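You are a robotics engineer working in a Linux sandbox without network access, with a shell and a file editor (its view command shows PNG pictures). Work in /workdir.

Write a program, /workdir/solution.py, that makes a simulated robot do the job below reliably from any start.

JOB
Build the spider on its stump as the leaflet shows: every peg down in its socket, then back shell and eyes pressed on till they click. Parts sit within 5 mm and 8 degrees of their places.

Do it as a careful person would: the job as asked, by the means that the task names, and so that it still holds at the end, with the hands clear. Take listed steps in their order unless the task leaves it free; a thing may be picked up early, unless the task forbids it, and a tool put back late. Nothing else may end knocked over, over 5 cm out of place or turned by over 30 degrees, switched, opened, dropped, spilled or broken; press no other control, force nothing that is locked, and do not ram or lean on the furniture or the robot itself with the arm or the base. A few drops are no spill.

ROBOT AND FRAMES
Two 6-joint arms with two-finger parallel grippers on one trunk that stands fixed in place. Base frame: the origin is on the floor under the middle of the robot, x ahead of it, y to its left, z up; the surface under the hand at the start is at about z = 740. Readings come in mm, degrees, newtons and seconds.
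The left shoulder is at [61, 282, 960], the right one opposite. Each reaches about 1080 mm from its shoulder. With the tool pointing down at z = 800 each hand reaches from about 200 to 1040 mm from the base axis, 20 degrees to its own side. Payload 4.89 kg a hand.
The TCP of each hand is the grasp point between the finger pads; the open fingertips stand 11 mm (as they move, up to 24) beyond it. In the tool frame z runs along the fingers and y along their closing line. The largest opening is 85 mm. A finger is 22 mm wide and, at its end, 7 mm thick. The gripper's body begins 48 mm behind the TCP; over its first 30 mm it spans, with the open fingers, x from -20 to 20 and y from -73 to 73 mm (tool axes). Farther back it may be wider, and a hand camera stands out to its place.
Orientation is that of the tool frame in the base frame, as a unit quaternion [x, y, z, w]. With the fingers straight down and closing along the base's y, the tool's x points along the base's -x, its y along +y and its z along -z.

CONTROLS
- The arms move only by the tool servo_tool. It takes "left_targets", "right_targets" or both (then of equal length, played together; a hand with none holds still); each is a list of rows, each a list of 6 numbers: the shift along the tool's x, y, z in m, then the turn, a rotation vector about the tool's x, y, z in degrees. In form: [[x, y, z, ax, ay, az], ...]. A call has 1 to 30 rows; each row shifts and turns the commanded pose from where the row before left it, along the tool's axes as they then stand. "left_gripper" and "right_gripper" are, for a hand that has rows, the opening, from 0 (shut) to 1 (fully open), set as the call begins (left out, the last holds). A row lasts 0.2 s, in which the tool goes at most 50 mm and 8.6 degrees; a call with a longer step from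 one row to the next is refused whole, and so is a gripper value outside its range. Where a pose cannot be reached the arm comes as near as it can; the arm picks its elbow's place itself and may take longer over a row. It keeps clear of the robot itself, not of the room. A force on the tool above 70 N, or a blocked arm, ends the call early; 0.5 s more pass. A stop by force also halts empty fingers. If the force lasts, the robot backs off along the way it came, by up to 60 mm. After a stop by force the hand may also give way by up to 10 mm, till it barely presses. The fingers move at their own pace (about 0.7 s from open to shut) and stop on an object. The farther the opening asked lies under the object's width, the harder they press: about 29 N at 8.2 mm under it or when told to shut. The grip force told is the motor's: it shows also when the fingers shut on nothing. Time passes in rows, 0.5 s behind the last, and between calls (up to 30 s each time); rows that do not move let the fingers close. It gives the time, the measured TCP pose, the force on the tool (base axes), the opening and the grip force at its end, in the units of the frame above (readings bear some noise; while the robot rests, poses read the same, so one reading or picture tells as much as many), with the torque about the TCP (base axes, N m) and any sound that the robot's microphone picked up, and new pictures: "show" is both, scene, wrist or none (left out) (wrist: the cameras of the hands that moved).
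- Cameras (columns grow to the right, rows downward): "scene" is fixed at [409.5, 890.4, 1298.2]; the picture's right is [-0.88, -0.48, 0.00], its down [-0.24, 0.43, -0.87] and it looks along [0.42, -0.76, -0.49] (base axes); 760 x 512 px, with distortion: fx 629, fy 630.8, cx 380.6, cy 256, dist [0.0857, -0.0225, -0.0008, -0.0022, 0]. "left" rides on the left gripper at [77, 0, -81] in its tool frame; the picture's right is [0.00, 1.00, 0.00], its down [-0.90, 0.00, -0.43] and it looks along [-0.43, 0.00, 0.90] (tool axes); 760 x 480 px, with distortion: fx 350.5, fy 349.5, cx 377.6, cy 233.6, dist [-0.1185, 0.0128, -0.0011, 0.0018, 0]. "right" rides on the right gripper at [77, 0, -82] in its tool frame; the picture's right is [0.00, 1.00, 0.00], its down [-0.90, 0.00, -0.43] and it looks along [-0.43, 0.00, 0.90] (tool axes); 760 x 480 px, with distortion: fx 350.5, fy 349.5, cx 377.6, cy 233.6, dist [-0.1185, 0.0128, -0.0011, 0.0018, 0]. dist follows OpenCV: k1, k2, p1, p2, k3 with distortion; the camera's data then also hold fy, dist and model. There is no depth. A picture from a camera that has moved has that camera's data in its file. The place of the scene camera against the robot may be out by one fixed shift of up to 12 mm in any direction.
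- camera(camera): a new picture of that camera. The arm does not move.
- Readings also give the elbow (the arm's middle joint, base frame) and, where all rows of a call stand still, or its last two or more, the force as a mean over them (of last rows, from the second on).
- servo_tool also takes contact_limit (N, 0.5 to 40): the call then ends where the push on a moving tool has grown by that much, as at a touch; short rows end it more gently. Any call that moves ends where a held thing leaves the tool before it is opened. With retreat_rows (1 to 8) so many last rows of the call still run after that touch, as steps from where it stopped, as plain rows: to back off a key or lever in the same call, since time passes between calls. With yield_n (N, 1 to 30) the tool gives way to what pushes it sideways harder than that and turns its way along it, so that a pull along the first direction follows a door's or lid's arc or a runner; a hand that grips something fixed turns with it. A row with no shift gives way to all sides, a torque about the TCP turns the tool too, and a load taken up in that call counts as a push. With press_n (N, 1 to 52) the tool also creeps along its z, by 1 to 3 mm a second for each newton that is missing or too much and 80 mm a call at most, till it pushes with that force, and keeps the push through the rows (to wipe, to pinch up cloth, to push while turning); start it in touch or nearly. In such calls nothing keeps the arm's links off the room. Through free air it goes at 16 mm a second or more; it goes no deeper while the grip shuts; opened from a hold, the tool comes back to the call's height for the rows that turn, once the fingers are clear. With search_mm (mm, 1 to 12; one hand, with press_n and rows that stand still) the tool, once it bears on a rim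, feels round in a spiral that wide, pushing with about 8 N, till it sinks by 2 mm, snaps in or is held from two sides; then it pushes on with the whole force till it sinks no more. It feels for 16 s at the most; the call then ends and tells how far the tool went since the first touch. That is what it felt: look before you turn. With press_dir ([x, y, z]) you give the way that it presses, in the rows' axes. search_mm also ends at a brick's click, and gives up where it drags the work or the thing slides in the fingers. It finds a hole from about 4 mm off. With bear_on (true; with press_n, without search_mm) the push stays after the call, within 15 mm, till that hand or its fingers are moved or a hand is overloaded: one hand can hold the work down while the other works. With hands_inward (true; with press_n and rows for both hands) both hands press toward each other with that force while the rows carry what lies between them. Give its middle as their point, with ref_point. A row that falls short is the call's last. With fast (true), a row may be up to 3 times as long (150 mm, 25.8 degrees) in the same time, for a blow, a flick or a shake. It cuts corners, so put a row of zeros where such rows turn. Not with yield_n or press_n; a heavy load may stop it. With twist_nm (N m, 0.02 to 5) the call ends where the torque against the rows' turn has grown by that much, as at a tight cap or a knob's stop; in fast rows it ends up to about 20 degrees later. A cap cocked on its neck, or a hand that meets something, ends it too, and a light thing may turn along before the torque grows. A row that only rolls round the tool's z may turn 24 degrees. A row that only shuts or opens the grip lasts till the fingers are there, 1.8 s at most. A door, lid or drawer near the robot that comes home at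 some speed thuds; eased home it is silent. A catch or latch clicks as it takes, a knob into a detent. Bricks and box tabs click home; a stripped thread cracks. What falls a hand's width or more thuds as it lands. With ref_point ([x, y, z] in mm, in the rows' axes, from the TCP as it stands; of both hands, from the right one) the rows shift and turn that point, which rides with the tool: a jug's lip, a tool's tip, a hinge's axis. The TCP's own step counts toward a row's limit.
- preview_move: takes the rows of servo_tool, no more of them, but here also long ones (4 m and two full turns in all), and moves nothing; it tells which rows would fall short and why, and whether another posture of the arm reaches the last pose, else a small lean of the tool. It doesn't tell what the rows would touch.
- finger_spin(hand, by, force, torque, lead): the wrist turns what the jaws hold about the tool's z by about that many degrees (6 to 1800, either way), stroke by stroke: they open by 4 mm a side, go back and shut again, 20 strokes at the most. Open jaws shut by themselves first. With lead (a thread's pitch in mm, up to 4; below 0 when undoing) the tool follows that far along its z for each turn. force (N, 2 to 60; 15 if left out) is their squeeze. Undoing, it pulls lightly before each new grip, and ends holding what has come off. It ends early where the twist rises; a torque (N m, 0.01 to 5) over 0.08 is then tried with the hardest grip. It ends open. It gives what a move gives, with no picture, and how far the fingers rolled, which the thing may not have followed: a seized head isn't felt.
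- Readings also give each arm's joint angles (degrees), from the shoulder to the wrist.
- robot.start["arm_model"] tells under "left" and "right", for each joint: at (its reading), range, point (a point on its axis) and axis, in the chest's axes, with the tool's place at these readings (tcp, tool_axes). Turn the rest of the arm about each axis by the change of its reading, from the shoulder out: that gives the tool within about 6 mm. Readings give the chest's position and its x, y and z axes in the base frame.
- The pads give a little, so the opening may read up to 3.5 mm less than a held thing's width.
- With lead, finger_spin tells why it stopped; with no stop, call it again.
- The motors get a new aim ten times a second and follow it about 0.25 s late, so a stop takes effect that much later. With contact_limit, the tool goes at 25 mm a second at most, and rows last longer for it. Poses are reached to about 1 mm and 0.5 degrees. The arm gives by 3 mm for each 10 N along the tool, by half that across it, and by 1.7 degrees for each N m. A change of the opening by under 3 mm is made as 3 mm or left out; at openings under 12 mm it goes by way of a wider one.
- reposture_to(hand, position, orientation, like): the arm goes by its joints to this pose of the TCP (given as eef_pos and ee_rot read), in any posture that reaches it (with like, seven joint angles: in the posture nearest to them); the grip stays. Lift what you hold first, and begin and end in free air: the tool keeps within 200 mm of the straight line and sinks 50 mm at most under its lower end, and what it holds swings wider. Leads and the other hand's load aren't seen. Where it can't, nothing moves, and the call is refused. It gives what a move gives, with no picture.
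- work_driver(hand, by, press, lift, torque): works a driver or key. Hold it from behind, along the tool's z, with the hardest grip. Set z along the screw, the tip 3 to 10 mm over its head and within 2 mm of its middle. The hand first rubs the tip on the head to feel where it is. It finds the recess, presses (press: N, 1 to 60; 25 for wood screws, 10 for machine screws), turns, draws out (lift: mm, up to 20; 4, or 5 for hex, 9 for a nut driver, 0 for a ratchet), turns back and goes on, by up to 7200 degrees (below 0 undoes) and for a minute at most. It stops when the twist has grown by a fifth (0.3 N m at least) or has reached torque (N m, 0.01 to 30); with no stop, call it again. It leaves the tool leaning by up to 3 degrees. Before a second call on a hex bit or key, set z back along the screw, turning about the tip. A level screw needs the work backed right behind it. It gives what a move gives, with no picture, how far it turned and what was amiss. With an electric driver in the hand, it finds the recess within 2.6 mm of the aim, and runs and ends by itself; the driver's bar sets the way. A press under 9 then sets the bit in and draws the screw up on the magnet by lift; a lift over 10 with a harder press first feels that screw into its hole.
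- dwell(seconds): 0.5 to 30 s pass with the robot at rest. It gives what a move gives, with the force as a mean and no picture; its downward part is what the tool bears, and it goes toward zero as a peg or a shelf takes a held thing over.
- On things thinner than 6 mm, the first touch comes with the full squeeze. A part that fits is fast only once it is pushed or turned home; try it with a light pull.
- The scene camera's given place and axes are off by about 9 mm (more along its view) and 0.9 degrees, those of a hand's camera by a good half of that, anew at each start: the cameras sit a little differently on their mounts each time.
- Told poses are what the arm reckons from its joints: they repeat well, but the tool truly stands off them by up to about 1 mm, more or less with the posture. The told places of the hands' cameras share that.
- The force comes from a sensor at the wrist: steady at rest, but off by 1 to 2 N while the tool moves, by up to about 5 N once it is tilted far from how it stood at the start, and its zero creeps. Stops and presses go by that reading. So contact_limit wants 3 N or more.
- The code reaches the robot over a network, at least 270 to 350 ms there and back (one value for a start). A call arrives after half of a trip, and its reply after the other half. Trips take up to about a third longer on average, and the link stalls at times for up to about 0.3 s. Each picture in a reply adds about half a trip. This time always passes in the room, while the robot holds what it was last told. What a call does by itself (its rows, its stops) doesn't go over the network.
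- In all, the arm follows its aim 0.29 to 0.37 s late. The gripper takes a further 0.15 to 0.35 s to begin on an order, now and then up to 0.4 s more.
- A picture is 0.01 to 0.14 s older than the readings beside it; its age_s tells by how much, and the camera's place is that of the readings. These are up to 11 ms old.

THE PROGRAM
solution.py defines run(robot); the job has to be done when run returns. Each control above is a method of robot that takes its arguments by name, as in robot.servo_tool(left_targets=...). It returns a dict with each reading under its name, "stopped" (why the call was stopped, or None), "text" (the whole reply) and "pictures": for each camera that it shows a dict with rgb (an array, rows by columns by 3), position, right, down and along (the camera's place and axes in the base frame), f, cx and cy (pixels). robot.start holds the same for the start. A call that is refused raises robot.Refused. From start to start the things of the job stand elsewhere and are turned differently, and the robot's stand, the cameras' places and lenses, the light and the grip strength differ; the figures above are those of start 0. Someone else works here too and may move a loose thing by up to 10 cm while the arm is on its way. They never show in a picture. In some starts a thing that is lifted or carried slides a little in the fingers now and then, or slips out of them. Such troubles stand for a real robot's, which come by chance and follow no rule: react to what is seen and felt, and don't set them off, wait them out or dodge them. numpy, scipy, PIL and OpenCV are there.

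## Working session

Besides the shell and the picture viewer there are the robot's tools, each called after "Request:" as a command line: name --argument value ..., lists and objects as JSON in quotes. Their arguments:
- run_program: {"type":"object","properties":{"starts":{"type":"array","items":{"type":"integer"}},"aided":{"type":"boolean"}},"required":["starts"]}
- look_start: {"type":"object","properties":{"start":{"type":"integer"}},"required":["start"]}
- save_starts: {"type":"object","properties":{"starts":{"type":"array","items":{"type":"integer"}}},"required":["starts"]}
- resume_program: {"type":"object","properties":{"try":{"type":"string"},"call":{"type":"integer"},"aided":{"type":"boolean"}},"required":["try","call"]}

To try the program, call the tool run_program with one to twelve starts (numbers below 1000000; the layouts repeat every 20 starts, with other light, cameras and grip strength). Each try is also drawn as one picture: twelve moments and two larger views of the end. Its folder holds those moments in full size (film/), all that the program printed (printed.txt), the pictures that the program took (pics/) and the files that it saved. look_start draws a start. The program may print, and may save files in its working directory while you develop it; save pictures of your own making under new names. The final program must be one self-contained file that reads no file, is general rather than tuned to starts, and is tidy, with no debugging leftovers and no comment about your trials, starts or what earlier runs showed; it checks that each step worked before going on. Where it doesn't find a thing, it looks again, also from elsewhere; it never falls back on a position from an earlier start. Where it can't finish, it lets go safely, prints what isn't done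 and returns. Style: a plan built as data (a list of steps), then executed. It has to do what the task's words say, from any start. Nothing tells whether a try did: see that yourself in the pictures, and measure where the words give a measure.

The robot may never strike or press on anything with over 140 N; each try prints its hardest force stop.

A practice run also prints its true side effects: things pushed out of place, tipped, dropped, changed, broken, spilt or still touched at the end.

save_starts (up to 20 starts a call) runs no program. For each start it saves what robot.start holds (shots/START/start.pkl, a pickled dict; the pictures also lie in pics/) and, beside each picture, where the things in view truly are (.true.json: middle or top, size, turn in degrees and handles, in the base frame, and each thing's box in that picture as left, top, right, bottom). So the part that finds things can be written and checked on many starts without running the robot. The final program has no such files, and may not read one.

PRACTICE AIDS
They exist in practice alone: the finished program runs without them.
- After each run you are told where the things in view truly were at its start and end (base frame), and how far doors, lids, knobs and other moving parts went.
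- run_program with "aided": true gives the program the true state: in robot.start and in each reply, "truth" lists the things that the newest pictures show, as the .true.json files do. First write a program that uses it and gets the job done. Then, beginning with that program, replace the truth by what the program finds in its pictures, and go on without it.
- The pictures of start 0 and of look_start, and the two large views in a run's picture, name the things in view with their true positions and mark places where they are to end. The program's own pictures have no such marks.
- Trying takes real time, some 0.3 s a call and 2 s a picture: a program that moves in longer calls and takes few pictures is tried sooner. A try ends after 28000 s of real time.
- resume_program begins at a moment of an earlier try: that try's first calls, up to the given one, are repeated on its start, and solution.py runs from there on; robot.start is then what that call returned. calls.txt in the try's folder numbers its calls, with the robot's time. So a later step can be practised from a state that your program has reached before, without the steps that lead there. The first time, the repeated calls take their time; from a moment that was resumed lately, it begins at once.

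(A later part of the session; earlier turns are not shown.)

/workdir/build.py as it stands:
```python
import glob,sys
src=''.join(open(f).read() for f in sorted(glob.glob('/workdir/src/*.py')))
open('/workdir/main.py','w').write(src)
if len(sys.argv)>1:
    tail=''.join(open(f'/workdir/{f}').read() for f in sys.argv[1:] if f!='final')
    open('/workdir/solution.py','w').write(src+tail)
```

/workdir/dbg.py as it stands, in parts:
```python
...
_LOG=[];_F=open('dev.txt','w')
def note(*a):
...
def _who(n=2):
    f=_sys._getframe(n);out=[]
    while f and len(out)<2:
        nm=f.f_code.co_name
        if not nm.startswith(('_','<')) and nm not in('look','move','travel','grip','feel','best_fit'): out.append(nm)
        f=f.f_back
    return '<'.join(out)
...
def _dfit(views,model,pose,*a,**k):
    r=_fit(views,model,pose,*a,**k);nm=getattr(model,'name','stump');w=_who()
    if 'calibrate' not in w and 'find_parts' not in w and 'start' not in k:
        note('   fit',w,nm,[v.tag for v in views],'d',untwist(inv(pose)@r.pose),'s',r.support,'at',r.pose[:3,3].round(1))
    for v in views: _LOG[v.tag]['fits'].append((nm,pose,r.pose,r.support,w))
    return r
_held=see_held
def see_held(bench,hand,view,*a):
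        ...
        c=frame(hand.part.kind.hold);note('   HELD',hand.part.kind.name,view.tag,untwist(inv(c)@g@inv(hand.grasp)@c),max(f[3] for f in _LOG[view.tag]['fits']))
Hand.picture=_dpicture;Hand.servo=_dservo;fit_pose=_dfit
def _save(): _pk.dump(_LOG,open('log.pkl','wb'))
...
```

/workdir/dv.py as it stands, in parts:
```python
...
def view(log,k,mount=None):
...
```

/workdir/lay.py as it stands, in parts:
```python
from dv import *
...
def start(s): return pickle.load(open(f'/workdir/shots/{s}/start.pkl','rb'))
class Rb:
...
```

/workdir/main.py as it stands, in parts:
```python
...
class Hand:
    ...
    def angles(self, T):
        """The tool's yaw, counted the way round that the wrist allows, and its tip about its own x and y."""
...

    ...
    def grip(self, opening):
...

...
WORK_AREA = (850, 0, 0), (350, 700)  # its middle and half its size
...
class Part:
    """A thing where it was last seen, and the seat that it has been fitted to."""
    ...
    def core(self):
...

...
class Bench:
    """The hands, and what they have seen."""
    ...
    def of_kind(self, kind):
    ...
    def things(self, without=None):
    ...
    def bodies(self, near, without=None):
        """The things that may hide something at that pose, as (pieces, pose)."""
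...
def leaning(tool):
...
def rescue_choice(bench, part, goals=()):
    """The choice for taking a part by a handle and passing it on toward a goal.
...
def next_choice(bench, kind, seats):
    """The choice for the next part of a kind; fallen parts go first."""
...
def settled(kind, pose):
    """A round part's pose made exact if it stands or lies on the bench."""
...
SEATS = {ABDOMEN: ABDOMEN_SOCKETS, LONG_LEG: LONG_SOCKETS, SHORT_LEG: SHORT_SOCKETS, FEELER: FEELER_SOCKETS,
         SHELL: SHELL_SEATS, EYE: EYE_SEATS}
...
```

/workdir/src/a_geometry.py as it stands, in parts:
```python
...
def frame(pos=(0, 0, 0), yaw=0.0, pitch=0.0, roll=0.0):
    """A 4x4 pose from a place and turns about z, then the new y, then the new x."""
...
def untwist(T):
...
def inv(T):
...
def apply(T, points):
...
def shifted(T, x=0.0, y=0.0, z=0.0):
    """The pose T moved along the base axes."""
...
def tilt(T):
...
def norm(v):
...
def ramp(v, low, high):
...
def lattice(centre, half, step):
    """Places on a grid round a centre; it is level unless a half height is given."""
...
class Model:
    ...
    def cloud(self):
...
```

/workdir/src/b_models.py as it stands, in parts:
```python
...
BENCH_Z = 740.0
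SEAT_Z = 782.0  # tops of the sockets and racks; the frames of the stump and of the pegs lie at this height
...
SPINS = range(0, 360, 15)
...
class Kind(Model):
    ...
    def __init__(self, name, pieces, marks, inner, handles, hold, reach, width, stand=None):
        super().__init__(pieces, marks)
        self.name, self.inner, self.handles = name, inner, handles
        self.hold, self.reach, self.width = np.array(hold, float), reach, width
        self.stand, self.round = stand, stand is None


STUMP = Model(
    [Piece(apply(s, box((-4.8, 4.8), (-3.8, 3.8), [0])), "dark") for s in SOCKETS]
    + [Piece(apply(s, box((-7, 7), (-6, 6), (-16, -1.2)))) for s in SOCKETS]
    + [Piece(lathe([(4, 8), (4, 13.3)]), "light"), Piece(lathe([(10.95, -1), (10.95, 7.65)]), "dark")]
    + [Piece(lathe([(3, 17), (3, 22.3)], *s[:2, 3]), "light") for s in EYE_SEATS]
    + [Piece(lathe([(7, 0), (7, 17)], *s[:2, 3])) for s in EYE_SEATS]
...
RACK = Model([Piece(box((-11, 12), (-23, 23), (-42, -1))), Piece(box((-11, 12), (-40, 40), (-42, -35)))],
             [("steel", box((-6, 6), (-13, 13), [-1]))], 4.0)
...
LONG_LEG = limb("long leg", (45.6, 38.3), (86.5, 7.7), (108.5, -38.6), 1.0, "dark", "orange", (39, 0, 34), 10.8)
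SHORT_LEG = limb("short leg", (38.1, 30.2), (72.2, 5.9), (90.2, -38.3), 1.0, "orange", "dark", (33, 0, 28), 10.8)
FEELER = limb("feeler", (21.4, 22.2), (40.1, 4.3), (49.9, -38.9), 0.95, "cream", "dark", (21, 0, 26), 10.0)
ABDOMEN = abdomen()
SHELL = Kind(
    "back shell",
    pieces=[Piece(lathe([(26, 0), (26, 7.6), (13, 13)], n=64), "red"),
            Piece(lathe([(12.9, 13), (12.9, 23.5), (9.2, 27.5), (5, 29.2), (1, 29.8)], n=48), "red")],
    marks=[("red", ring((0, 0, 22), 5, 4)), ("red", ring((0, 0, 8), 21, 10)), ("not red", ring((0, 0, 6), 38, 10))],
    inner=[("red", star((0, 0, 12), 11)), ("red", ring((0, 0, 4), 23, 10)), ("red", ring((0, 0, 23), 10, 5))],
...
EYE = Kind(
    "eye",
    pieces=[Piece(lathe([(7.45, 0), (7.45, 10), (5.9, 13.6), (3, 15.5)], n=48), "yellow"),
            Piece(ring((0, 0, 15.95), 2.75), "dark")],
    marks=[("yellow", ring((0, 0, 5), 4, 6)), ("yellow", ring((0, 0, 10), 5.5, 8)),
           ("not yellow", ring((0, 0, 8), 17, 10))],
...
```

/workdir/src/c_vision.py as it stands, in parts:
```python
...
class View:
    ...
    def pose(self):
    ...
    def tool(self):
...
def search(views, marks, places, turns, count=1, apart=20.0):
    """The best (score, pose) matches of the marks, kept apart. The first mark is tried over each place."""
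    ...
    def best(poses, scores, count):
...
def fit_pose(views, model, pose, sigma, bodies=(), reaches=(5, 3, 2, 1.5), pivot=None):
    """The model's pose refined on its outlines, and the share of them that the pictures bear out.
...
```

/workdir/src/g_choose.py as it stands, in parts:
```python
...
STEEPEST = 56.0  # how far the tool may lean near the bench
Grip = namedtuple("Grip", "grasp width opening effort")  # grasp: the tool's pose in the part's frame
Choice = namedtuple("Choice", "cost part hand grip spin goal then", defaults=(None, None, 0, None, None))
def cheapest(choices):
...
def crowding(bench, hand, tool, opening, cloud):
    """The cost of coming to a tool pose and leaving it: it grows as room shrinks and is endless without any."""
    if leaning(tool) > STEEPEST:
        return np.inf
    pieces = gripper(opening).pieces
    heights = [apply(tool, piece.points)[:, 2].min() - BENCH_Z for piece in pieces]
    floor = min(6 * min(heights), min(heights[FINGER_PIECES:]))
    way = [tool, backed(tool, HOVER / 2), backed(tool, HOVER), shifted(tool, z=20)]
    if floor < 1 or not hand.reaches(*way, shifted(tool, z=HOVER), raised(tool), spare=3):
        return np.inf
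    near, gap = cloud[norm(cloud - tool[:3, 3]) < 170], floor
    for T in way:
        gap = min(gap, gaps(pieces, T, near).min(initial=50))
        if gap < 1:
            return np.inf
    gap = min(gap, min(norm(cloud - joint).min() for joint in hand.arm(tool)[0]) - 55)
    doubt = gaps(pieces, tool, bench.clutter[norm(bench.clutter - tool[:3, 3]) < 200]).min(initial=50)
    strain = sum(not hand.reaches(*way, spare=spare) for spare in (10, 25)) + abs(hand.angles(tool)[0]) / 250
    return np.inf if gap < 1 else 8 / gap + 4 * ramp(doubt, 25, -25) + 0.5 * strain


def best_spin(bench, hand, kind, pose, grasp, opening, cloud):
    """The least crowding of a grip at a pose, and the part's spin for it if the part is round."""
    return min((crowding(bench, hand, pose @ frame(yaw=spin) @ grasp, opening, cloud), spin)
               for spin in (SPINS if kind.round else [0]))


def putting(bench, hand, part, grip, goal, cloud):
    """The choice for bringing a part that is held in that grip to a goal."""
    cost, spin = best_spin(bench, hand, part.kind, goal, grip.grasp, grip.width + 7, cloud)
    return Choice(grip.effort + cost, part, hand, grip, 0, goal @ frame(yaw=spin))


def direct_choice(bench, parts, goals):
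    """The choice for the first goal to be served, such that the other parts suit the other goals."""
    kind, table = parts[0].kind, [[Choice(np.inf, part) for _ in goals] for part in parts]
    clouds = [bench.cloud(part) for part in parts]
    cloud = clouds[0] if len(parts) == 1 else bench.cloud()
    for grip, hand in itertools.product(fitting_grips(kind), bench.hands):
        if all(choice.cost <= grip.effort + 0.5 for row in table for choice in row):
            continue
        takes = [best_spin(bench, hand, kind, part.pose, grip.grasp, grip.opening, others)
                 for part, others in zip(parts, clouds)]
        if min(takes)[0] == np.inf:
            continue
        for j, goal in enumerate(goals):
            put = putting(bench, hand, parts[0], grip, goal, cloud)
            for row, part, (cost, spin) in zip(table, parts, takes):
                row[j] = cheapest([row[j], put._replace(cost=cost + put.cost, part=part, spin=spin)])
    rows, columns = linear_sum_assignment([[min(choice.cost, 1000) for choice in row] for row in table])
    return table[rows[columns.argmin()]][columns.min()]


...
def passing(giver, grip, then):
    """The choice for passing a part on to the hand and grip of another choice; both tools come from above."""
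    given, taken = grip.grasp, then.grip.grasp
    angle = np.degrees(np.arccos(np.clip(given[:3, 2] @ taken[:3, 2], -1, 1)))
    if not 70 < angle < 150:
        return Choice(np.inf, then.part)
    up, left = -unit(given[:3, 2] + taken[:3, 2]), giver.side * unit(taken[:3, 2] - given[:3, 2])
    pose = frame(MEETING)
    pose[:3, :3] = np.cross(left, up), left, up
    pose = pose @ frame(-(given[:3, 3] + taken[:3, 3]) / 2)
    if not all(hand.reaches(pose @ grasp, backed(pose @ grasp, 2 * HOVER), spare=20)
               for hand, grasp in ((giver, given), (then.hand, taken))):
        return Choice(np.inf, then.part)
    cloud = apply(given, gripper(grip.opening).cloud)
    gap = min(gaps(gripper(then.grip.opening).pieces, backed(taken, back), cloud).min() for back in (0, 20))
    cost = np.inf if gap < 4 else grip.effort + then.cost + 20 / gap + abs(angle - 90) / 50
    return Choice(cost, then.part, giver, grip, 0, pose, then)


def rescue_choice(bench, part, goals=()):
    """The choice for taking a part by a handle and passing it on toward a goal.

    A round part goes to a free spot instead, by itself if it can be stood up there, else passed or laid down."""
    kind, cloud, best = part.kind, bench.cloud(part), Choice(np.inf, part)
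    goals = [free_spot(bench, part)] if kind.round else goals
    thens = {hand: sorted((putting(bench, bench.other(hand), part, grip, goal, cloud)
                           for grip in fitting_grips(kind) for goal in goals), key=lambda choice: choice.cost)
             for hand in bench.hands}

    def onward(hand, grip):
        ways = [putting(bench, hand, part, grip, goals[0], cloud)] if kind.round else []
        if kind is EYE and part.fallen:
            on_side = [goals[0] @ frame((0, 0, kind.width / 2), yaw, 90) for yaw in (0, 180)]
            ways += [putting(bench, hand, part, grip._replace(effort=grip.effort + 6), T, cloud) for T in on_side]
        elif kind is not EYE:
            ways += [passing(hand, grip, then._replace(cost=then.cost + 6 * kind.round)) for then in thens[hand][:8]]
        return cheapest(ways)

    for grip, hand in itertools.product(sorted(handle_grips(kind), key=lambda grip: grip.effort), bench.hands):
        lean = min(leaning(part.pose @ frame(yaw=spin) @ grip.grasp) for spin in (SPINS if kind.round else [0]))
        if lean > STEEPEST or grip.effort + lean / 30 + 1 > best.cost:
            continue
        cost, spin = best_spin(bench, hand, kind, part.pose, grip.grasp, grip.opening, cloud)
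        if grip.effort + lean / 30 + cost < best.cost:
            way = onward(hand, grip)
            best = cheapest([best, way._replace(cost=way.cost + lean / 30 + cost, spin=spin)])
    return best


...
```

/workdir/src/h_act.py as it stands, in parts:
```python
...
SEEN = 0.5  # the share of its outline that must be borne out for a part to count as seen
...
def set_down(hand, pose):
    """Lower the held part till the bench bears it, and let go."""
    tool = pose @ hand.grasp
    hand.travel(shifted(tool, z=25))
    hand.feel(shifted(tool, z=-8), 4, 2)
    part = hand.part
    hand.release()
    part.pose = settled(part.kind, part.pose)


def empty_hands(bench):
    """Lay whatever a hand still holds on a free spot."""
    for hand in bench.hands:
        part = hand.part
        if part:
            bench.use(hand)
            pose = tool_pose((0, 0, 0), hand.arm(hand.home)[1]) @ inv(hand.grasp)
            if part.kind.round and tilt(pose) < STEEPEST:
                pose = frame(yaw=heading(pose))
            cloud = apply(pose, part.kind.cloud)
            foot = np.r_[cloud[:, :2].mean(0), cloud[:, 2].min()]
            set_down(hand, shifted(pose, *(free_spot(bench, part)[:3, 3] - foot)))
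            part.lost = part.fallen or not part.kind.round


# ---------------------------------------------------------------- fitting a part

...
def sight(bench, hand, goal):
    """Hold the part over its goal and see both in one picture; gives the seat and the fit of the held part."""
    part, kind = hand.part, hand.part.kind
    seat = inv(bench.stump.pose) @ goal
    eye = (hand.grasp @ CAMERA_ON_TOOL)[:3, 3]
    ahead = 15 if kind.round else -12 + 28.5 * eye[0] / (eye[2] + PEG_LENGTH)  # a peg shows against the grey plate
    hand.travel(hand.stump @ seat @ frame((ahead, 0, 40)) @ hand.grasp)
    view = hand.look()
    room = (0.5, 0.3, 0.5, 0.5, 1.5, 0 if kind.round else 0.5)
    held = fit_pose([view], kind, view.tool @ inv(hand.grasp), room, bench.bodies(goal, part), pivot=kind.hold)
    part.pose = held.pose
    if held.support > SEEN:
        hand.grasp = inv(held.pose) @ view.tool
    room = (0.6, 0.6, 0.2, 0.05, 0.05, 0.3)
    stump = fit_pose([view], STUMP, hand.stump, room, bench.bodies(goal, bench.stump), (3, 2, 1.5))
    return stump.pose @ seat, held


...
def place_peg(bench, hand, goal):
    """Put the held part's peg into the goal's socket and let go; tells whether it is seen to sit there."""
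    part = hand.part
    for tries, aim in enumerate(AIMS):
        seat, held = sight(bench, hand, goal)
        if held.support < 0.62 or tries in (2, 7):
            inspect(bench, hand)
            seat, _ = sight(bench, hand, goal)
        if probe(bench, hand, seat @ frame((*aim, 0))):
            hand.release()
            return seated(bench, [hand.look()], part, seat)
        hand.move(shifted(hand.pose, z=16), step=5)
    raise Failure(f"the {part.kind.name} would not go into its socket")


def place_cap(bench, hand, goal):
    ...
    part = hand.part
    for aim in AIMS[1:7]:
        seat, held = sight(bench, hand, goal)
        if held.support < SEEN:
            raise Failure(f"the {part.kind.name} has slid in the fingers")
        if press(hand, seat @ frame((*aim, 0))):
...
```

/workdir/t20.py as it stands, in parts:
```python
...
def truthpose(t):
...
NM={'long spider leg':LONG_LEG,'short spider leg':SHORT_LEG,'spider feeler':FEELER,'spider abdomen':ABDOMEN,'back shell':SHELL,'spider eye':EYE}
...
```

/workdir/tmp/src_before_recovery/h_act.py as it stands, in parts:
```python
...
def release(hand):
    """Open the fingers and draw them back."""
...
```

```bash
cd /workdir; cat > t23.py <<'E'
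from t20 import *
def world(s):
    d=start(s);b=Bench(Rb(d));th=things(s)
    Y=np.mean([t['centre'][1] for t in th if 'feeler' in t['name']])
    b.stump=Part(STUMP,frame((825,Y,782)));b.fixtures=[b.stump]
    for t in th:
        K=NM.get(t['name'])
        if K is None: continue
        P=frame((*truthpose(t),740 if K.round else 782),0,0 if K.round or K is ABDOMEN else 1);b.parts.append(Part(K,P))
        if K.stand:b.fixtures.append(Part(K.stand,frame(P[:3,3])))
    b.bare=lattice(*WORK_AREA,10)+(0,0,740);b.bare=b.bare[b.bare[:,0]>540]
    return b
def lean(c): return round(np.degrees(np.arctan2(c.grip.grasp[0,2],-c.grip.grasp[2,2])))
def txt(c):
    if not c.hand: return 'NONE'
    T=c.part.pose@frame(yaw=c.spin)@c.grip.grasp
    return f"{c.cost:.1f}{c.hand.name[0].upper()}{lean(c)}"+(f"@{c.hand.angles(T)[0]:.0f}/{c.hand.angles(c.goal@c.grip.grasp)[0]:.0f}" if c.part.kind.round else '')+(f" w{c.grip.width} tilt{leaning(T):.0f} then {txt(c.then)}" if c.then else '')+(' side' if not c.then and tilt(c.goal)>45 else '')
if __name__=='__main__':
  for s in map(int,sys.argv[1:]):
    b=world(s);t=time.time();out=[]
    spider = np.vstack([apply(b.stump.pose @ seat, kind.cloud) for kind in SEATS for seat in SEATS[kind]])
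    for p in b.parts:
        if p.kind.round and norm(spider[:, :2] - p.pose[:2, 3]).min() < 28 + p.kind.width:
            c=rescue_choice(b,p);out.append(f"stage {p.kind.name} {p.pose[:2,3]}:{txt(c)} ({time.time()-t:.0f}s)");p.pose=c.goal
    for K,seats in SEATS.items():
        for k in range(len(seats)):
            c=next_choice(b,K,seats[k:]);out.append(f"{K.name[:2]}:{txt(c)}")
            if c.goal[2,3]<770:
                c.part.pose=c.goal;c=next_choice(b,K,seats[k:]);out.append(f"+{txt(c)}")
            c.part.pose=c.goal;c.part.seat=1
    print(s,b.stump.pose[1,3],*out,round(time.time()-t),flush=True)
E
export OMP_NUM_THREADS=1; (python3 t23.py 0 1 2 3 4 5 6 7 8 9 > tmp/a.txt 2>&1 & python3 t23.py 10 11 12 13 14 15 16 17 18 19 > tmp/b.txt 2>&1; wait); cat tmp/a.txt tmp/b.txt
```

```text
0 126.0 stage eye [887.   5.]:2.2L15@-0/0 (7s) ab:3.0L0 lo:3.2L-8 lo:5.3L16 lo:2.0L-8 lo:2.5R-8 sh:2.6L-8 sh:5.0L8 sh:2.9L-8 sh:2.9R-8 fe:2.3R-8 fe:2.3L-8 ba:2.3R16@-0/0 ey:2.8R8@0/60 ey:2.1L0@-0/-75 24
1 26.0 ab:3.6L8 lo:4.5L8 lo:4.8R16 lo:2.0R-8 lo:2.1L-8 sh:2.6L-8 sh:2.6R-8 sh:2.9L-8 sh:2.9R-8 fe:2.3R-8 fe:2.3L-8 ba:1.2R0@0/0 ey:2.1R0@0/75 ey:3.3R8@0/-75 12
2 -74.0 stage eye [ 898. -208.]:0.8R0@0/0 (3s) ab:4.4L24 lo:4.5R8 lo:4.0R0 lo:2.5L-8 lo:2.6L-8 sh:3.1L-8 sh:2.6R-8 sh:2.9L-8 sh:2.9R-8 fe:2.3R-8 fe:2.3L-8 ba:3.3R16@-0/0 ey:2.1R0@0/75 ey:2.1R0@0/-75 14
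3 -24.0 ab:3.7L16 lo:5.0L16 lo:4.5R8 lo:2.0L-8 lo:2.0R-8 sh:2.6L-8 sh:2.6R-8 sh:2.9L-8 sh:2.9R-8 fe:2.3R-8 fe:2.3L-8 ba:0.7R0@0/-0 ey:2.1R0@0/75 ey:2.1R0@-0/-75 12
4 126.0 ab:3.0L0 lo:3.2L-8 lo:5.3L16 lo:2.0L-8 lo:2.5R-8 sh:2.6L-8 sh:5.0L8 sh:2.9L-8 sh:2.9R-8 fe:2.3R-8 fe:2.3L-8 ba:0.7L0@0/-0 ey:2.8R8@-0/60 ey:4.4R45@0/-0 +2.1L0@0/-75 14
5 26.0 ab:3.6L8 lo:4.5L8 lo:4.8R16 lo:2.0R-8 lo:2.1L-8 sh:2.6L-8 sh:2.6R-8 sh:2.9L-8 sh:2.9R-8 fe:2.3R-8 fe:2.3L-8 ba:1.3R0@30/0 ey:2.7R0@0/75 ey:2.8R8@0/-75 12
6 76.0 ab:3.1L8 lo:4.1L0 lo:4.5L8 lo:2.5R-8 lo:2.5R-8 sh:2.6L-8 sh:3.1R-8 sh:2.9L-8 sh:2.9R-8 fe:2.3R-8 fe:2.3L-8 ba:1.5R8@-0/-0 ey:2.1L0@0/75 ey:2.8R8@0/-75 16
7 76.0 ab:3.1L8 lo:4.1L0 lo:4.5L8 lo:2.5R-8 lo:2.5R-8 sh:2.6L-8 sh:3.1R-8 sh:2.9L-8 sh:2.9R-8 fe:2.3R-8 fe:2.3L-8 ba:0.7L0@0/0 ey:2.1R0@0/75 ey:3.6R16@-0/90 11
8 26.0 ab:3.6L8 lo:4.5L8 lo:4.8R16 lo:2.0R-8 lo:2.1L-8 sh:2.6L-8 sh:2.6R-8 sh:2.9L-8 sh:2.9R-8 fe:2.3R-8 fe:2.3L-8 ba:1.2R0@0/0 ey:2.1R0@0/75 ey:2.1R0@0/-75 11
9 126.0 ab:3.0L0 lo:3.2L-8 lo:5.3L16 lo:2.0L-8 lo:2.5R-8 sh:2.6L-8 sh:5.0L8 sh:2.9L-8 sh:2.9R-8 fe:2.3R-8 fe:2.3L-8 ba:2.3R16@0/-0 ey:2.9R8@45/60 ey:2.1L0@0/-75 18
10 26.0 stage eye [716.  20.]:1.2R0@0/0 (4s) ab:3.6L8 lo:4.5L8 lo:4.8R16 lo:2.0R-8 lo:2.1L-8 sh:2.6L-8 sh:2.6R-8 sh:2.9L-8 sh:2.9R-8 fe:2.3R-8 fe:2.3L-8 ba:0.8L0@15/0 ey:2.1R0@0/75 ey:3.0R-8@-90/-75 22
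11 76.0 stage back shell [717.   6.]:0.5L0@30/0 (3s) ab:3.1L8 lo:4.1L0 lo:4.5L8 lo:2.5R-8 lo:2.5R-8 sh:2.6L-8 sh:3.1R-8 sh:2.9L-8 sh:2.9R-8 fe:2.3R-8 fe:2.3L-8 ba:0.7L0@0/0 ey:2.1R0@0/75 ey:3.6R16@-0/90 13
12 26.0 ab:3.6L8 lo:4.5L8 lo:4.8R16 lo:2.0R-8 lo:2.1L-8 sh:2.6L-8 sh:2.6R-8 sh:2.9L-8 sh:2.9R-8 fe:2.3R-8 fe:2.3L-8 ba:1.2R0@0/0 ey:2.1R0@0/75 ey:3.6R16@-0/-75 12
13 -24.0 ab:3.7L16 lo:5.0L16 lo:4.5R8 lo:2.0L-8 lo:2.0R-8 sh:2.6L-8 sh:2.6R-8 sh:2.9L-8 sh:2.9R-8 fe:2.3R-8 fe:2.3L-8 ba:0.7R0@-0/-0 ey:2.1R0@0/75 ey:2.1R0@-0/-75 12
14 126.0 stage back shell [698.  37.]:0.4L0@15/0 (4s) ab:3.0L0 lo:3.2L-8 lo:5.3L16 lo:2.0L-8 lo:2.5R-8 sh:2.6L-8 sh:5.0L8 sh:2.9L-8 sh:2.9R-8 fe:2.3R-8 fe:2.3L-8 ba:0.7L0@0/-0 ey:2.8R8@0/60 ey:2.8R-8@-0/-75 15
15 26.0 ab:3.6L8 lo:4.5L8 lo:4.8R16 lo:2.0R-8 lo:2.1L-8 sh:2.6L-8 sh:2.6R-8 sh:2.9L-8 sh:2.9R-8 fe:2.3R-8 fe:2.3L-8 ba:0.8L0@0/0 ey:2.1R0@0/75 ey:4.1R16@-0/-75 16
16 76.0 ab:3.1L8 lo:4.1L0 lo:4.5L8 lo:2.5R-8 lo:2.5R-8 sh:2.6L-8 sh:3.1R-8 sh:2.9L-8 sh:2.9R-8 fe:2.3R-8 fe:2.3L-8 ba:1.5R8@0/-0 ey:2.1R0@-15/75 ey:2.1R0@0/-75 14
17 -24.0 stage eye [ 808. -150.]:1.2R0@45/0 (3s) ab:3.7L16 lo:5.0L16 lo:4.5R8 lo:2.0L-8 lo:2.0R-8 sh:2.6L-8 sh:2.6R-8 sh:2.9L-8 sh:2.9R-8 fe:2.3R-8 fe:2.3L-8 ba:2.6R40@0/45 +0.8R0@-0/0 ey:2.1R0@0/75 ey:2.1R0@0/-75 19
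18 126.0 ab:3.0L0 lo:3.2L-8 lo:5.3L16 lo:2.0L-8 lo:2.5R-8 sh:2.6L-8 sh:5.0L8 sh:2.9L-8 sh:2.9R-8 fe:2.3R-8 fe:2.3L-8 ba:1.5L8@-15/0 ey:2.8R8@-0/60 ey:2.8R-8@0/-75 11
19 126.0 stage eye [878.  43.]:2.2L15@-15/-0 (7s) ab:3.0L0 lo:3.2L-8 lo:5.3L16 lo:2.0L-8 lo:2.5R-8 sh:2.6L-8 sh:5.0L8 sh:2.9L-8 sh:2.9R-8 fe:2.3R-8 fe:2.3L-8 ba:2.3R16@0/-0 ey:4.0R16@-0/60 ey:2.1L0@0/-75 24
```

```bash
cd /workdir; cat > t34.py <<'E'
from t23 import *
def built(s,upto):
    b=world(s)
    for K,seats in SEATS.items():
        if K is upto: break
        for p,seat in zip(b.of_kind(K),seats): p.pose=b.stump.pose@seat;p.seat=seat
    return b
if sys.argv[1]=='map':
    b=built(1,EYE);p=b.of_kind(EYE)[0];b.parts.remove(b.of_kind(EYE)[1]);cl=cKDTree(b.cloud(p))
    for r in (66,80,95,110,125):
        out=[]
        for a in range(0,-181,-15):
            p.pose=frame(b.stump.pose[:3,3]*(1,1,0)+(0,0,740)+apply(frame(yaw=a),(r,0,0)))
            if cl.query(apply(p.pose,EYE.cloud))[0].min()<1.5: out.append('   -   ');continue
            t=time.time();c=rescue_choice(b,p);out.append(f"{c.cost:4.1f}/{time.time()-t:2.0f}")
        print(r,*out,flush=True)
else:
    rng=np.random.default_rng(0)
    for K in (ABDOMEN,LONG_LEG,SHORT_LEG,FEELER,SHELL,EYE):
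        for n in range(6):
            b=built(1+n,K);p=b.of_kind(K)[0];cl=cKDTree(b.cloud(p))
            while 1:
                R={ABDOMEN:frame(roll=rng.uniform(0,360)),SHELL:frame(pitch=[180,120][n%2]),EYE:frame(pitch=[180,90][n%2])}.get(K,frame(roll=rng.choice([90,-90])))
                P=frame((rng.uniform(650,950),rng.uniform(-300,300),0),rng.uniform(0,360))@R;P[2,3]+=739.5-apply(P,K.cloud)[:,2].min()
                if cl.query(apply(P,K.cloud))[0].min()>3: break
            p.pose=settled(K,P);t=time.time();c=next_choice(b,K,SEATS[K]);print(K.name,p.core,round(tilt(P)),txt(c),round(time.time()-t),flush=True)
E
export OMP_NUM_THREADS=1; (timeout 560 python3 t34.py map > tmp/a.txt 2>&1 & timeout 560 python3 t34.py x > tmp/b.txt 2>&1; wait); cat tmp/a.txt tmp/b.txt
```

```text
66  inf/14  inf/14  inf/16  inf/15  inf/20    -       -       -     inf/32  inf/31  inf/31  inf/32  inf/34
80  inf/12  inf/13  inf/13  inf/13  inf/18  4.9/21    -     4.9/30  inf/31  6.7/33  inf/32  inf/33  inf/33
abdomen [ 687.64 -322.83  762.36] 131 6.8L160 w10.0 tilt52 then 2.7R16 0
abdomen [688.76 228.29 764.15] 23 NONE 0
abdomen [667.65 194.09 763.25] 97 8.4R156 w18.5 tilt7 then 2.7L16 0
abdomen [ 627.58 -254.14  763.04] 108 5.7R90 w18.5 tilt43 then 1.6L0 0
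abdomen [874.81 -59.24 762.54] 127 NONE 0
abdomen [ 893.64 -101.57  761.58] 175 NONE 0
long leg [776.58 -99.12 745.71] 90 4.4R-89 w8.0 tilt0 then 1.4L-8 1
long leg [ 900.14 -162.39  745.71] 90 5.2R123 w18.5 tilt0 then 1.9L-8 1
long leg [701.61  29.73 745.8 ] 90 4.1L140 w8.0 tilt0 then 1.4R-8 1
long leg [970.54 -61.28 745.71] 90 NONE 1
long leg [848.1  -86.71 745.8 ] 90 NONE 1
long leg [ 958.2  -274.17  745.71] 90 4.3R-122 w8.0 tilt0 then 1.4L-8 1
short leg [690.48 242.1  745.71] 90 5.6R123 w18.5 tilt0 then 2.0L-8 1
short leg [737.9  284.1  745.71] 90 NONE 1
short leg [652.   -54.06 745.8 ] 90 4.9L169 w8.0 tilt0 then 2.0R-8 1
short leg [ 644.66 -120.    745.8 ] 90 5.1L136 w8.0 tilt0 then 2.1R-8 1
short leg [648.67 234.49 745.8 ] 90 4.9L169 w8.0 tilt0 then 2.0R-8 1
short leg [668.76 -40.67 745.71] 90 5.0R-92 w8.0 tilt0 then 2.0L-8 1
feeler [856.88 299.47 745.1 ] 90 NONE 1
feeler [659.95 -39.06 745.19] 90 4.9L160 w8.0 tilt0 then 1.2R-8 1
feeler [881.1    9.33 745.1 ] 90 NONE 1
feeler [713.1   75.82 745.1 ] 90 4.9R-134 w8.0 tilt0 then 1.2L-8 1
feeler [ 798.66 -320.63  745.19] 90 NONE 1
feeler [ 759.06 -218.22  745.1 ] 90 4.9R-134 w8.0 tilt0 then 1.2L-8 1
back shell [ 873.23 -193.66  750.3 ] 180 13.0R165@-55/90 w52.0 tilt15 then 7.8L16@-220/0 9
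back shell [ 854.41 -237.    756.07] 120 12.9R-120@-23/-90 w52.0 tilt26 then 8.5L-16@-218/120 5
back shell [923.79 159.55 750.3 ] 180 13.0L165@90/-90 w52.0 tilt15 then 7.8R16@-30/0 6
back shell [ 683.54 -270.2   756.07] 120 11.3R-120@125/-90 w52.0 tilt13 then 6.2L0@-47/0 7
back shell [709.17 184.88 750.3 ] 180 12.8R-135@-4/-90 w52.0 tilt45 then 6.2L0@176/0 18
back shell [710.19 261.78 756.07] 120 11.4R-120@93/-90 w52.0 tilt26 then 6.2L0@-72/0 6
eye [900.5  -70.91 747.5 ] 180 NONE 9
eye [864.96 165.87 747.45] 90 7.6L90@-72/0 side 6
eye [717.6  -82.62 747.5 ] 180 19.8L135@-150/-0 side 29
eye [691.78 -55.82 747.45] 90 7.4L90@0/-0 side 11
eye [691.68 122.27 747.5 ] 180 19.7R135@-124/0 side 51
eye [911.07 -46.55 747.45] 90 9.3R90@-7/0 side 5
```

```bash
cd /workdir; python3 - <<'E'
p='/workdir/src/g_choose.py';s=open(p).read()
s=s.replace('''def putting(bench, hand, part, grip, goal, cloud):
    """The choice for bringing a part that is held in that grip to a goal."""
    cost, spin = best_spin(bench, hand, part.kind, goal, grip.grasp, grip.width + 7, cloud)
    return Choice(grip.effort + cost, part, hand, grip, 0, goal @ frame(yaw=spin))
''','''def putting(bench, hand, part, grip, goal, cloud, tip=0.0):
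    """The choice for bringing a part that is held in that grip to a goal, a round one maybe tipped on its edge."""
    tipped = frame(pitch=tip * np.sign(grip.grasp[0, 2]))
    if tip:
        tipped = shifted(tipped, z=-apply(tipped, part.kind.cloud)[:, 2].min())
    cost, spin = best_spin(bench, hand, part.kind, goal, tipped @ grip.grasp, grip.width + 7, cloud)
    return Choice(grip.effort + cost + tip / 10, part, hand, grip, 0, goal @ frame(yaw=spin) @ tipped)
''')
a=s.index('    def onward(hand, grip):');b=s.index('    for grip, hand in itertools.product(sorted(handle_grips')
s=s[:a]+'''    def onward(hand, grip):
        ways = [putting(bench, hand, part, grip, goals[0], cloud, tip) for tip in TIPS.get(kind, ())]
        return cheapest(ways + [passing(hand, grip, then) for then in thens[hand][:8] if kind is not EYE])

'''+s[b:]
s=s.replace('''    cost = np.inf if gap < 4 else grip.effort + then.cost + 20 / gap + abs(angle - 90) / 50''','''    cost = np.inf if gap < 4 else grip.effort + then.cost + 6 + 20 / gap + abs(angle - 90) / 50''')
s=s.replace('''Grip = namedtuple(''','''TIPS = {SHELL: (0, 22), EYE: (0, 22, 90, 110)}  # let go at 22 degrees, a part rights itself; an eye can also lie
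Grip = namedtuple(''')
s=s.replace('''    A round part goes to a free spot instead, by itself if it can be stood up there, else passed or laid down."""''','''    A round part goes to a free spot instead: stood up if that can be done, else passed on or laid down."""''')
open(p,'w').write(s)
p='/workdir/src/h_act.py';s=open(p).read()
s=s.replace('''    hand.release()
    part.pose = settled(part.kind, part.pose)
''','''    hand.release()
    if part.kind.round and tilt(pose) < 30:
        part.pose = frame((*part.core[:2], BENCH_Z))
    part.lost = part.fallen or not part.kind.round
''').replace('''            part.lost = part.fallen or not part.kind.round


# ----''','''

# ----''')
s=s.replace('''    room = (0.5, 0.3, 0.5, 0.5, 1.5, 0 if kind.round else 0.5)
    held = fit_pose([view], kind, view.tool @ inv(hand.grasp), room, bench.bodies(goal, part), pivot=kind.hold)
    part.pose = held.pose
    if held.support > SEEN:
        hand.grasp = inv(held.pose) @ view.tool
''','''    part.pose = view.tool @ inv(hand.grasp)
    room = (0.3, 0.3, 1, 0.5, 1.5, 0) if kind.round else (0.5, 0.3, 0.5, 0.5, 1.5, 0.5)
    held = fit_pose([view], kind, part.pose, room, bench.bodies(goal, part), pivot=kind.hold)
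    steady = held.support > kind.plain_support and norm(held.pose[:3, 3] - part.pose[:3, 3]) < 1.5
    if held.support > SEEN:
        hand.grasp = inv(held.pose) @ view.tool
'''.replace("kind.plain_support","(0.6 if kind.stand is RACK else SEEN)"))
s=s.replace("gives the seat and the fit of the held part.","gives the seat, and whether the part has not slid.")
s=s.replace("return stump.pose @ seat, held","return stump.pose @ seat, steady").replace("seat, held = sight","seat, steady = sight").replace("if held.support < 0.62 or tries","if not steady or tries").replace("        if held.support < SEEN:\n            raise","        if not steady:\n            raise")
open(p,'w').write(s)
s=open('dbg.py').read()
a=s.index('_held=see_held');b=s.index('Hand.picture=_dpicture')
s=s[:a]+'''def _wrap(name):
    f=globals()[name]
    def g(bench,hand,*a):
        g0=hand.grasp;K=hand.part.kind;n=len(_LOG)
        try: return f(bench,hand,*a)
        finally:
            c=frame(K.hold);sup=[x[3] for e in _LOG[n:] for x in e['fits'] if x[0]==K.name]
            note('   HELD',name,K.name,len(_LOG)-1,untwist(inv(c)@g0@inv(hand.grasp)@c),max(sup,default=0.))
    globals()[name]=g
_wrap('sight');_wrap('examine')
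_take=take
def take(bench,choose):
    def ch():
        t=_time.process_time();c=choose()
        note('CHOICE',c.part.kind.name,c.part.core,'tilt',round(tilt(c.part.pose)),'cost',float(c.cost),c.hand and (c.hand.name,c.grip.width,'lean',round(leaning(c.grip.grasp)),'goal',c.goal[:3,3].round().tolist(),round(tilt(c.goal)),'pass' if c.then else ''),round(_time.process_time()-t))
        return c
    return _take(bench,ch)
_spot=spot_lying
def spot_lying(bench,part,*a):
    r=_spot(bench,part,*a);note('SPOT',part.kind.name,a[0],a[1],r.support,r.pose is not None and (apply(r.pose,part.kind.hold).round(1).tolist(),round(tilt(r.pose))))
    _LOG[-1]['spot']=(part.kind.name,r.pose);return r
_print=print
def print(*a,**k):
    _print(*a,**k)
    if 'file' not in k: _print('PRINT',*a,file=_F,flush=True)
'''+s[b:]
s=s.replace("'find_parts' not in w and 'start' not in k","'find_parts' not in w and 'spot_lying' not in w").replace("getattr(model,'name','stump')","getattr(model,'name','stump' if model is STUMP else 'pads')")
s=s.replace("'feel','best_fit')","'feel','best_fit','g','ch')")
open('dbg.py','w').write(s)
E
cat > rep.py <<'E'
import sys,re,glob
for d in sys.argv[1:]:
  for f in sorted(glob.glob(f'/workdir/runs/{d}*/dev.txt')):
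    L=open(f).read().split('\n');out=[];ok=0;kind=''
    for i,l in enumerate(L):
        m=re.match(r'   HELD (\w+) (.*?) (\d+) (\[.*?\]) ([\d.]+)',l)
        if m:
            d=eval(m[4]);n=0
            for q in L[i+1:]:
                if q.startswith('['):break
                n+=q.startswith('      pr')
            big=max(map(abs,d[:3]))>.8 or abs(d[4])>1.5 or float(m[5])<.6
            if m[1]=='examine': out.append(f"EX{m[3]}:{float(m[5]):.2f}({','.join(f'{x:.0f}' for x in d)})")
            elif big or (m[2][:2] not in('ba','ey') and n<9): out.append(f"{m[2][:2]}{m[3]}:{float(m[5]):.2f}({d[0]:.1f},{d[2]:.1f},{d[4]:.1f})n{n}")
            else: ok+=1
        if l.startswith('   !') and 'snap' not in l and 'changed by as much' not in l: out.append('\n     '+l[4:200]+'\n    ')
        if l.startswith(('SPOT','PRINT','DROP')) and 'is built' not in l: out.append('\n     '+l[:170])
        if l.startswith('CHOICE'):
            m=re.search(r"'goal', \[.*?, .*?, ([\d.]+)\]",l)
            if not m or not 775<float(m[1])<805 or 'pass' in l: out.append('\n     '+l.replace("'",'')[:170])
    t=[l for l in L if l.startswith('[')][-1].split()[5]
    print('==',f.split('/')[-2],'t',t,'plain',ok,'snaps',sum('snap' in l for l in L),' '.join(out),'|',open(f[:-7]+'printed.txt').read().split('Not done')[0].strip().split('\n')[-1][-200:])
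E
python3 build.py dbg.py; sed -i 's/for K in (ABDOMEN,LONG_LEG,SHORT_LEG,FEELER,SHELL,EYE):/for K in [KINDS[k] for k in sys.argv[2:]]:/' t34.py; sed -i "s/(' side' if not c.then and tilt(c.goal)>45 else '')/(f' tip{tilt(c.goal):.0f} e{c.grip.effort:.1f}' if not c.then and tilt(c.goal)>5 else '')/" t23.py; timeout 500 python3 t34.py x eye
```

```text
eye [ 662.29 -290.08  747.5 ] 180 15.4L-165@-7/75 tip110 e2.9 23
eye [824.29 135.53 747.45] 90 8.1L-75@14/75 tip22 e1.9 23
eye [650.82 214.44 747.5 ] 180 15.4L-165@-3/75 tip110 e2.9 31
eye [694.97 215.85 747.45] 90 5.7L-75@15/90 tip22 e1.7 39
eye [ 658.5  -225.43  747.5 ] 180 15.4L-165@1/75 tip110 e2.9 30
eye [842.61 -69.93 747.45] 90 11.8R90@-1/0 tip90 e1.9 36
```

```bash
cd /workdir; python3 - <<'E'
p='/workdir/src/g_choose.py';s=open(p).read()
s=s.replace('''    return np.inf if gap < 1 else 8 / gap + 4 * ramp(doubt, 25, -25) + 0.5 * strain
''','''    return np.inf if gap < 1 else 8 / gap + 4 * ramp(doubt, 25, -25) + 0.5 * strain + (leaning(tool) / 35) ** 2
''')
s=s.replace('''def best_spin(bench, hand, kind, pose, grasp, opening, cloud):
    """The least crowding of a grip at a pose, and the part's spin for it if the part is round."""
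    return min((crowding(bench, hand, pose @ frame(yaw=spin) @ grasp, opening, cloud), spin)
               for spin in (SPINS if kind.round else [0]))
''','''def best_spin(bench, hand, spins, pose, grasp, opening, cloud):
    """The least crowding of a grip on a part at a pose, and the spin of the part that gives it."""
    return min((crowding(bench, hand, pose @ frame(yaw=spin) @ grasp, opening, cloud), spin) for spin in spins)
''')
s=s.replace('''    cost, spin = best_spin(bench, hand, part.kind, goal, tipped''','''    spins = part.kind.spins[::6 if goal[2, 3] < SEAT_Z - 10 else 1]
    cost, spin = best_spin(bench, hand, spins, goal, tipped''')
s=s.replace("best_spin(bench, hand, kind, part.pose","best_spin(bench, hand, kind.spins, part.pose")
s=s.replace('''for spin in (SPINS if kind.round else [0]))
        if lean > STEEPEST or grip.effort + lean / 30 + 1 > best.cost:
            continue''','''for spin in kind.spins)
        if lean > STEEPEST or grip.effort + (lean / 35) ** 2 + 1 > best.cost:
            continue''')
s=s.replace('''        if grip.effort + lean / 30 + cost < best.cost:''','''        if grip.effort + cost < best.cost:''').replace("way.cost + lean / 30 + cost","way.cost + cost")
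s=s.replace('''    near, gap = cloud[norm(cloud - tool[:3, 3]) < 170], floor
''','''    near, gap = cloud[norm(cloud - tool[:3, 3]) < 170], floor
''')
open(p,'w').write(s)
p='/workdir/src/b_models.py';s=open(p).read()
s=s.replace('''        self.stand, self.round = stand, stand is None
''','''        self.stand, self.round, self.spins = stand, stand is None, [0] if stand else SPINS
''');open(p,'w').write(s)
E
python3 build.py dbg.py; timeout 500 python3 t34.py x eye;  python3 t23.py 0 2 4 17
```

```text
eye [ 662.29 -290.08  747.5 ] 180 17.1L150@68/0 tip110 e2.2 19
eye [824.29 135.53 747.45] 90 10.3L-75@14/90 tip22 e1.9 6
eye [650.82 214.44 747.5 ] 180 17.0R150@-48/-0 tip110 e2.2 27
eye [694.97 215.85 747.45] 90 7.0L-60@15/90 tip22 e1.8 11
eye [ 658.5  -225.43  747.5 ] 180 17.0L150@61/0 tip110 e2.2 27
eye [842.61 -69.93 747.45] 90 12.0R90@-1/0 tip90 e1.9 9
0 126.0 stage eye [887.   5.]:2.0L15@-0/0 (4s) ab:3.0L0 lo:3.3L-8 lo:5.7L16 lo:2.2L-8 lo:2.7R-8 sh:2.7L-8 sh:5.1L8 sh:3.1L-8 sh:3.0R-8 fe:2.4R-8 fe:2.4L-8 ba:2.7R8@0/30 ey:2.9R8@0/60 ey:2.1L0@-0/-75 22
2 -74.0 stage eye [ 898. -208.]:0.8R0@0/0 (1s) ab:5.3L24 lo:4.6R8 lo:4.0R0 lo:2.7L-8 lo:2.7L-8 sh:3.2L-8 sh:2.7R-8 sh:3.1L-8 sh:3.0R-8 fe:2.4R-8 fe:2.4L-8 ba:3.7R16@-0/0 ey:2.1R0@0/75 ey:2.1R0@0/-75 12
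4 126.0 ab:3.0L0 lo:3.3L-8 lo:5.7L16 lo:2.2L-8 lo:2.7R-8 sh:2.7L-8 sh:5.1L8 sh:3.1L-8 sh:3.0R-8 fe:2.4R-8 fe:2.4L-8 ba:0.7L0@0/-0 ey:2.9R8@-0/60 ey:6.2R45@0/-0 +2.1L0@0/-75 13
17 -24.0 stage eye [ 808. -150.]:1.2R0@45/0 (1s) ab:4.1L16 lo:5.1L8 lo:4.5R0 lo:2.2R-8 lo:2.2L-8 sh:2.7L-8 sh:2.7R-8 sh:3.1L-8 sh:3.0R-8 fe:2.4R-8 fe:2.4L-8 ba:4.0R40@0/90 +0.8R0@-0/0 ey:2.1R0@0/75 ey:2.1R0@0/-75 17
```

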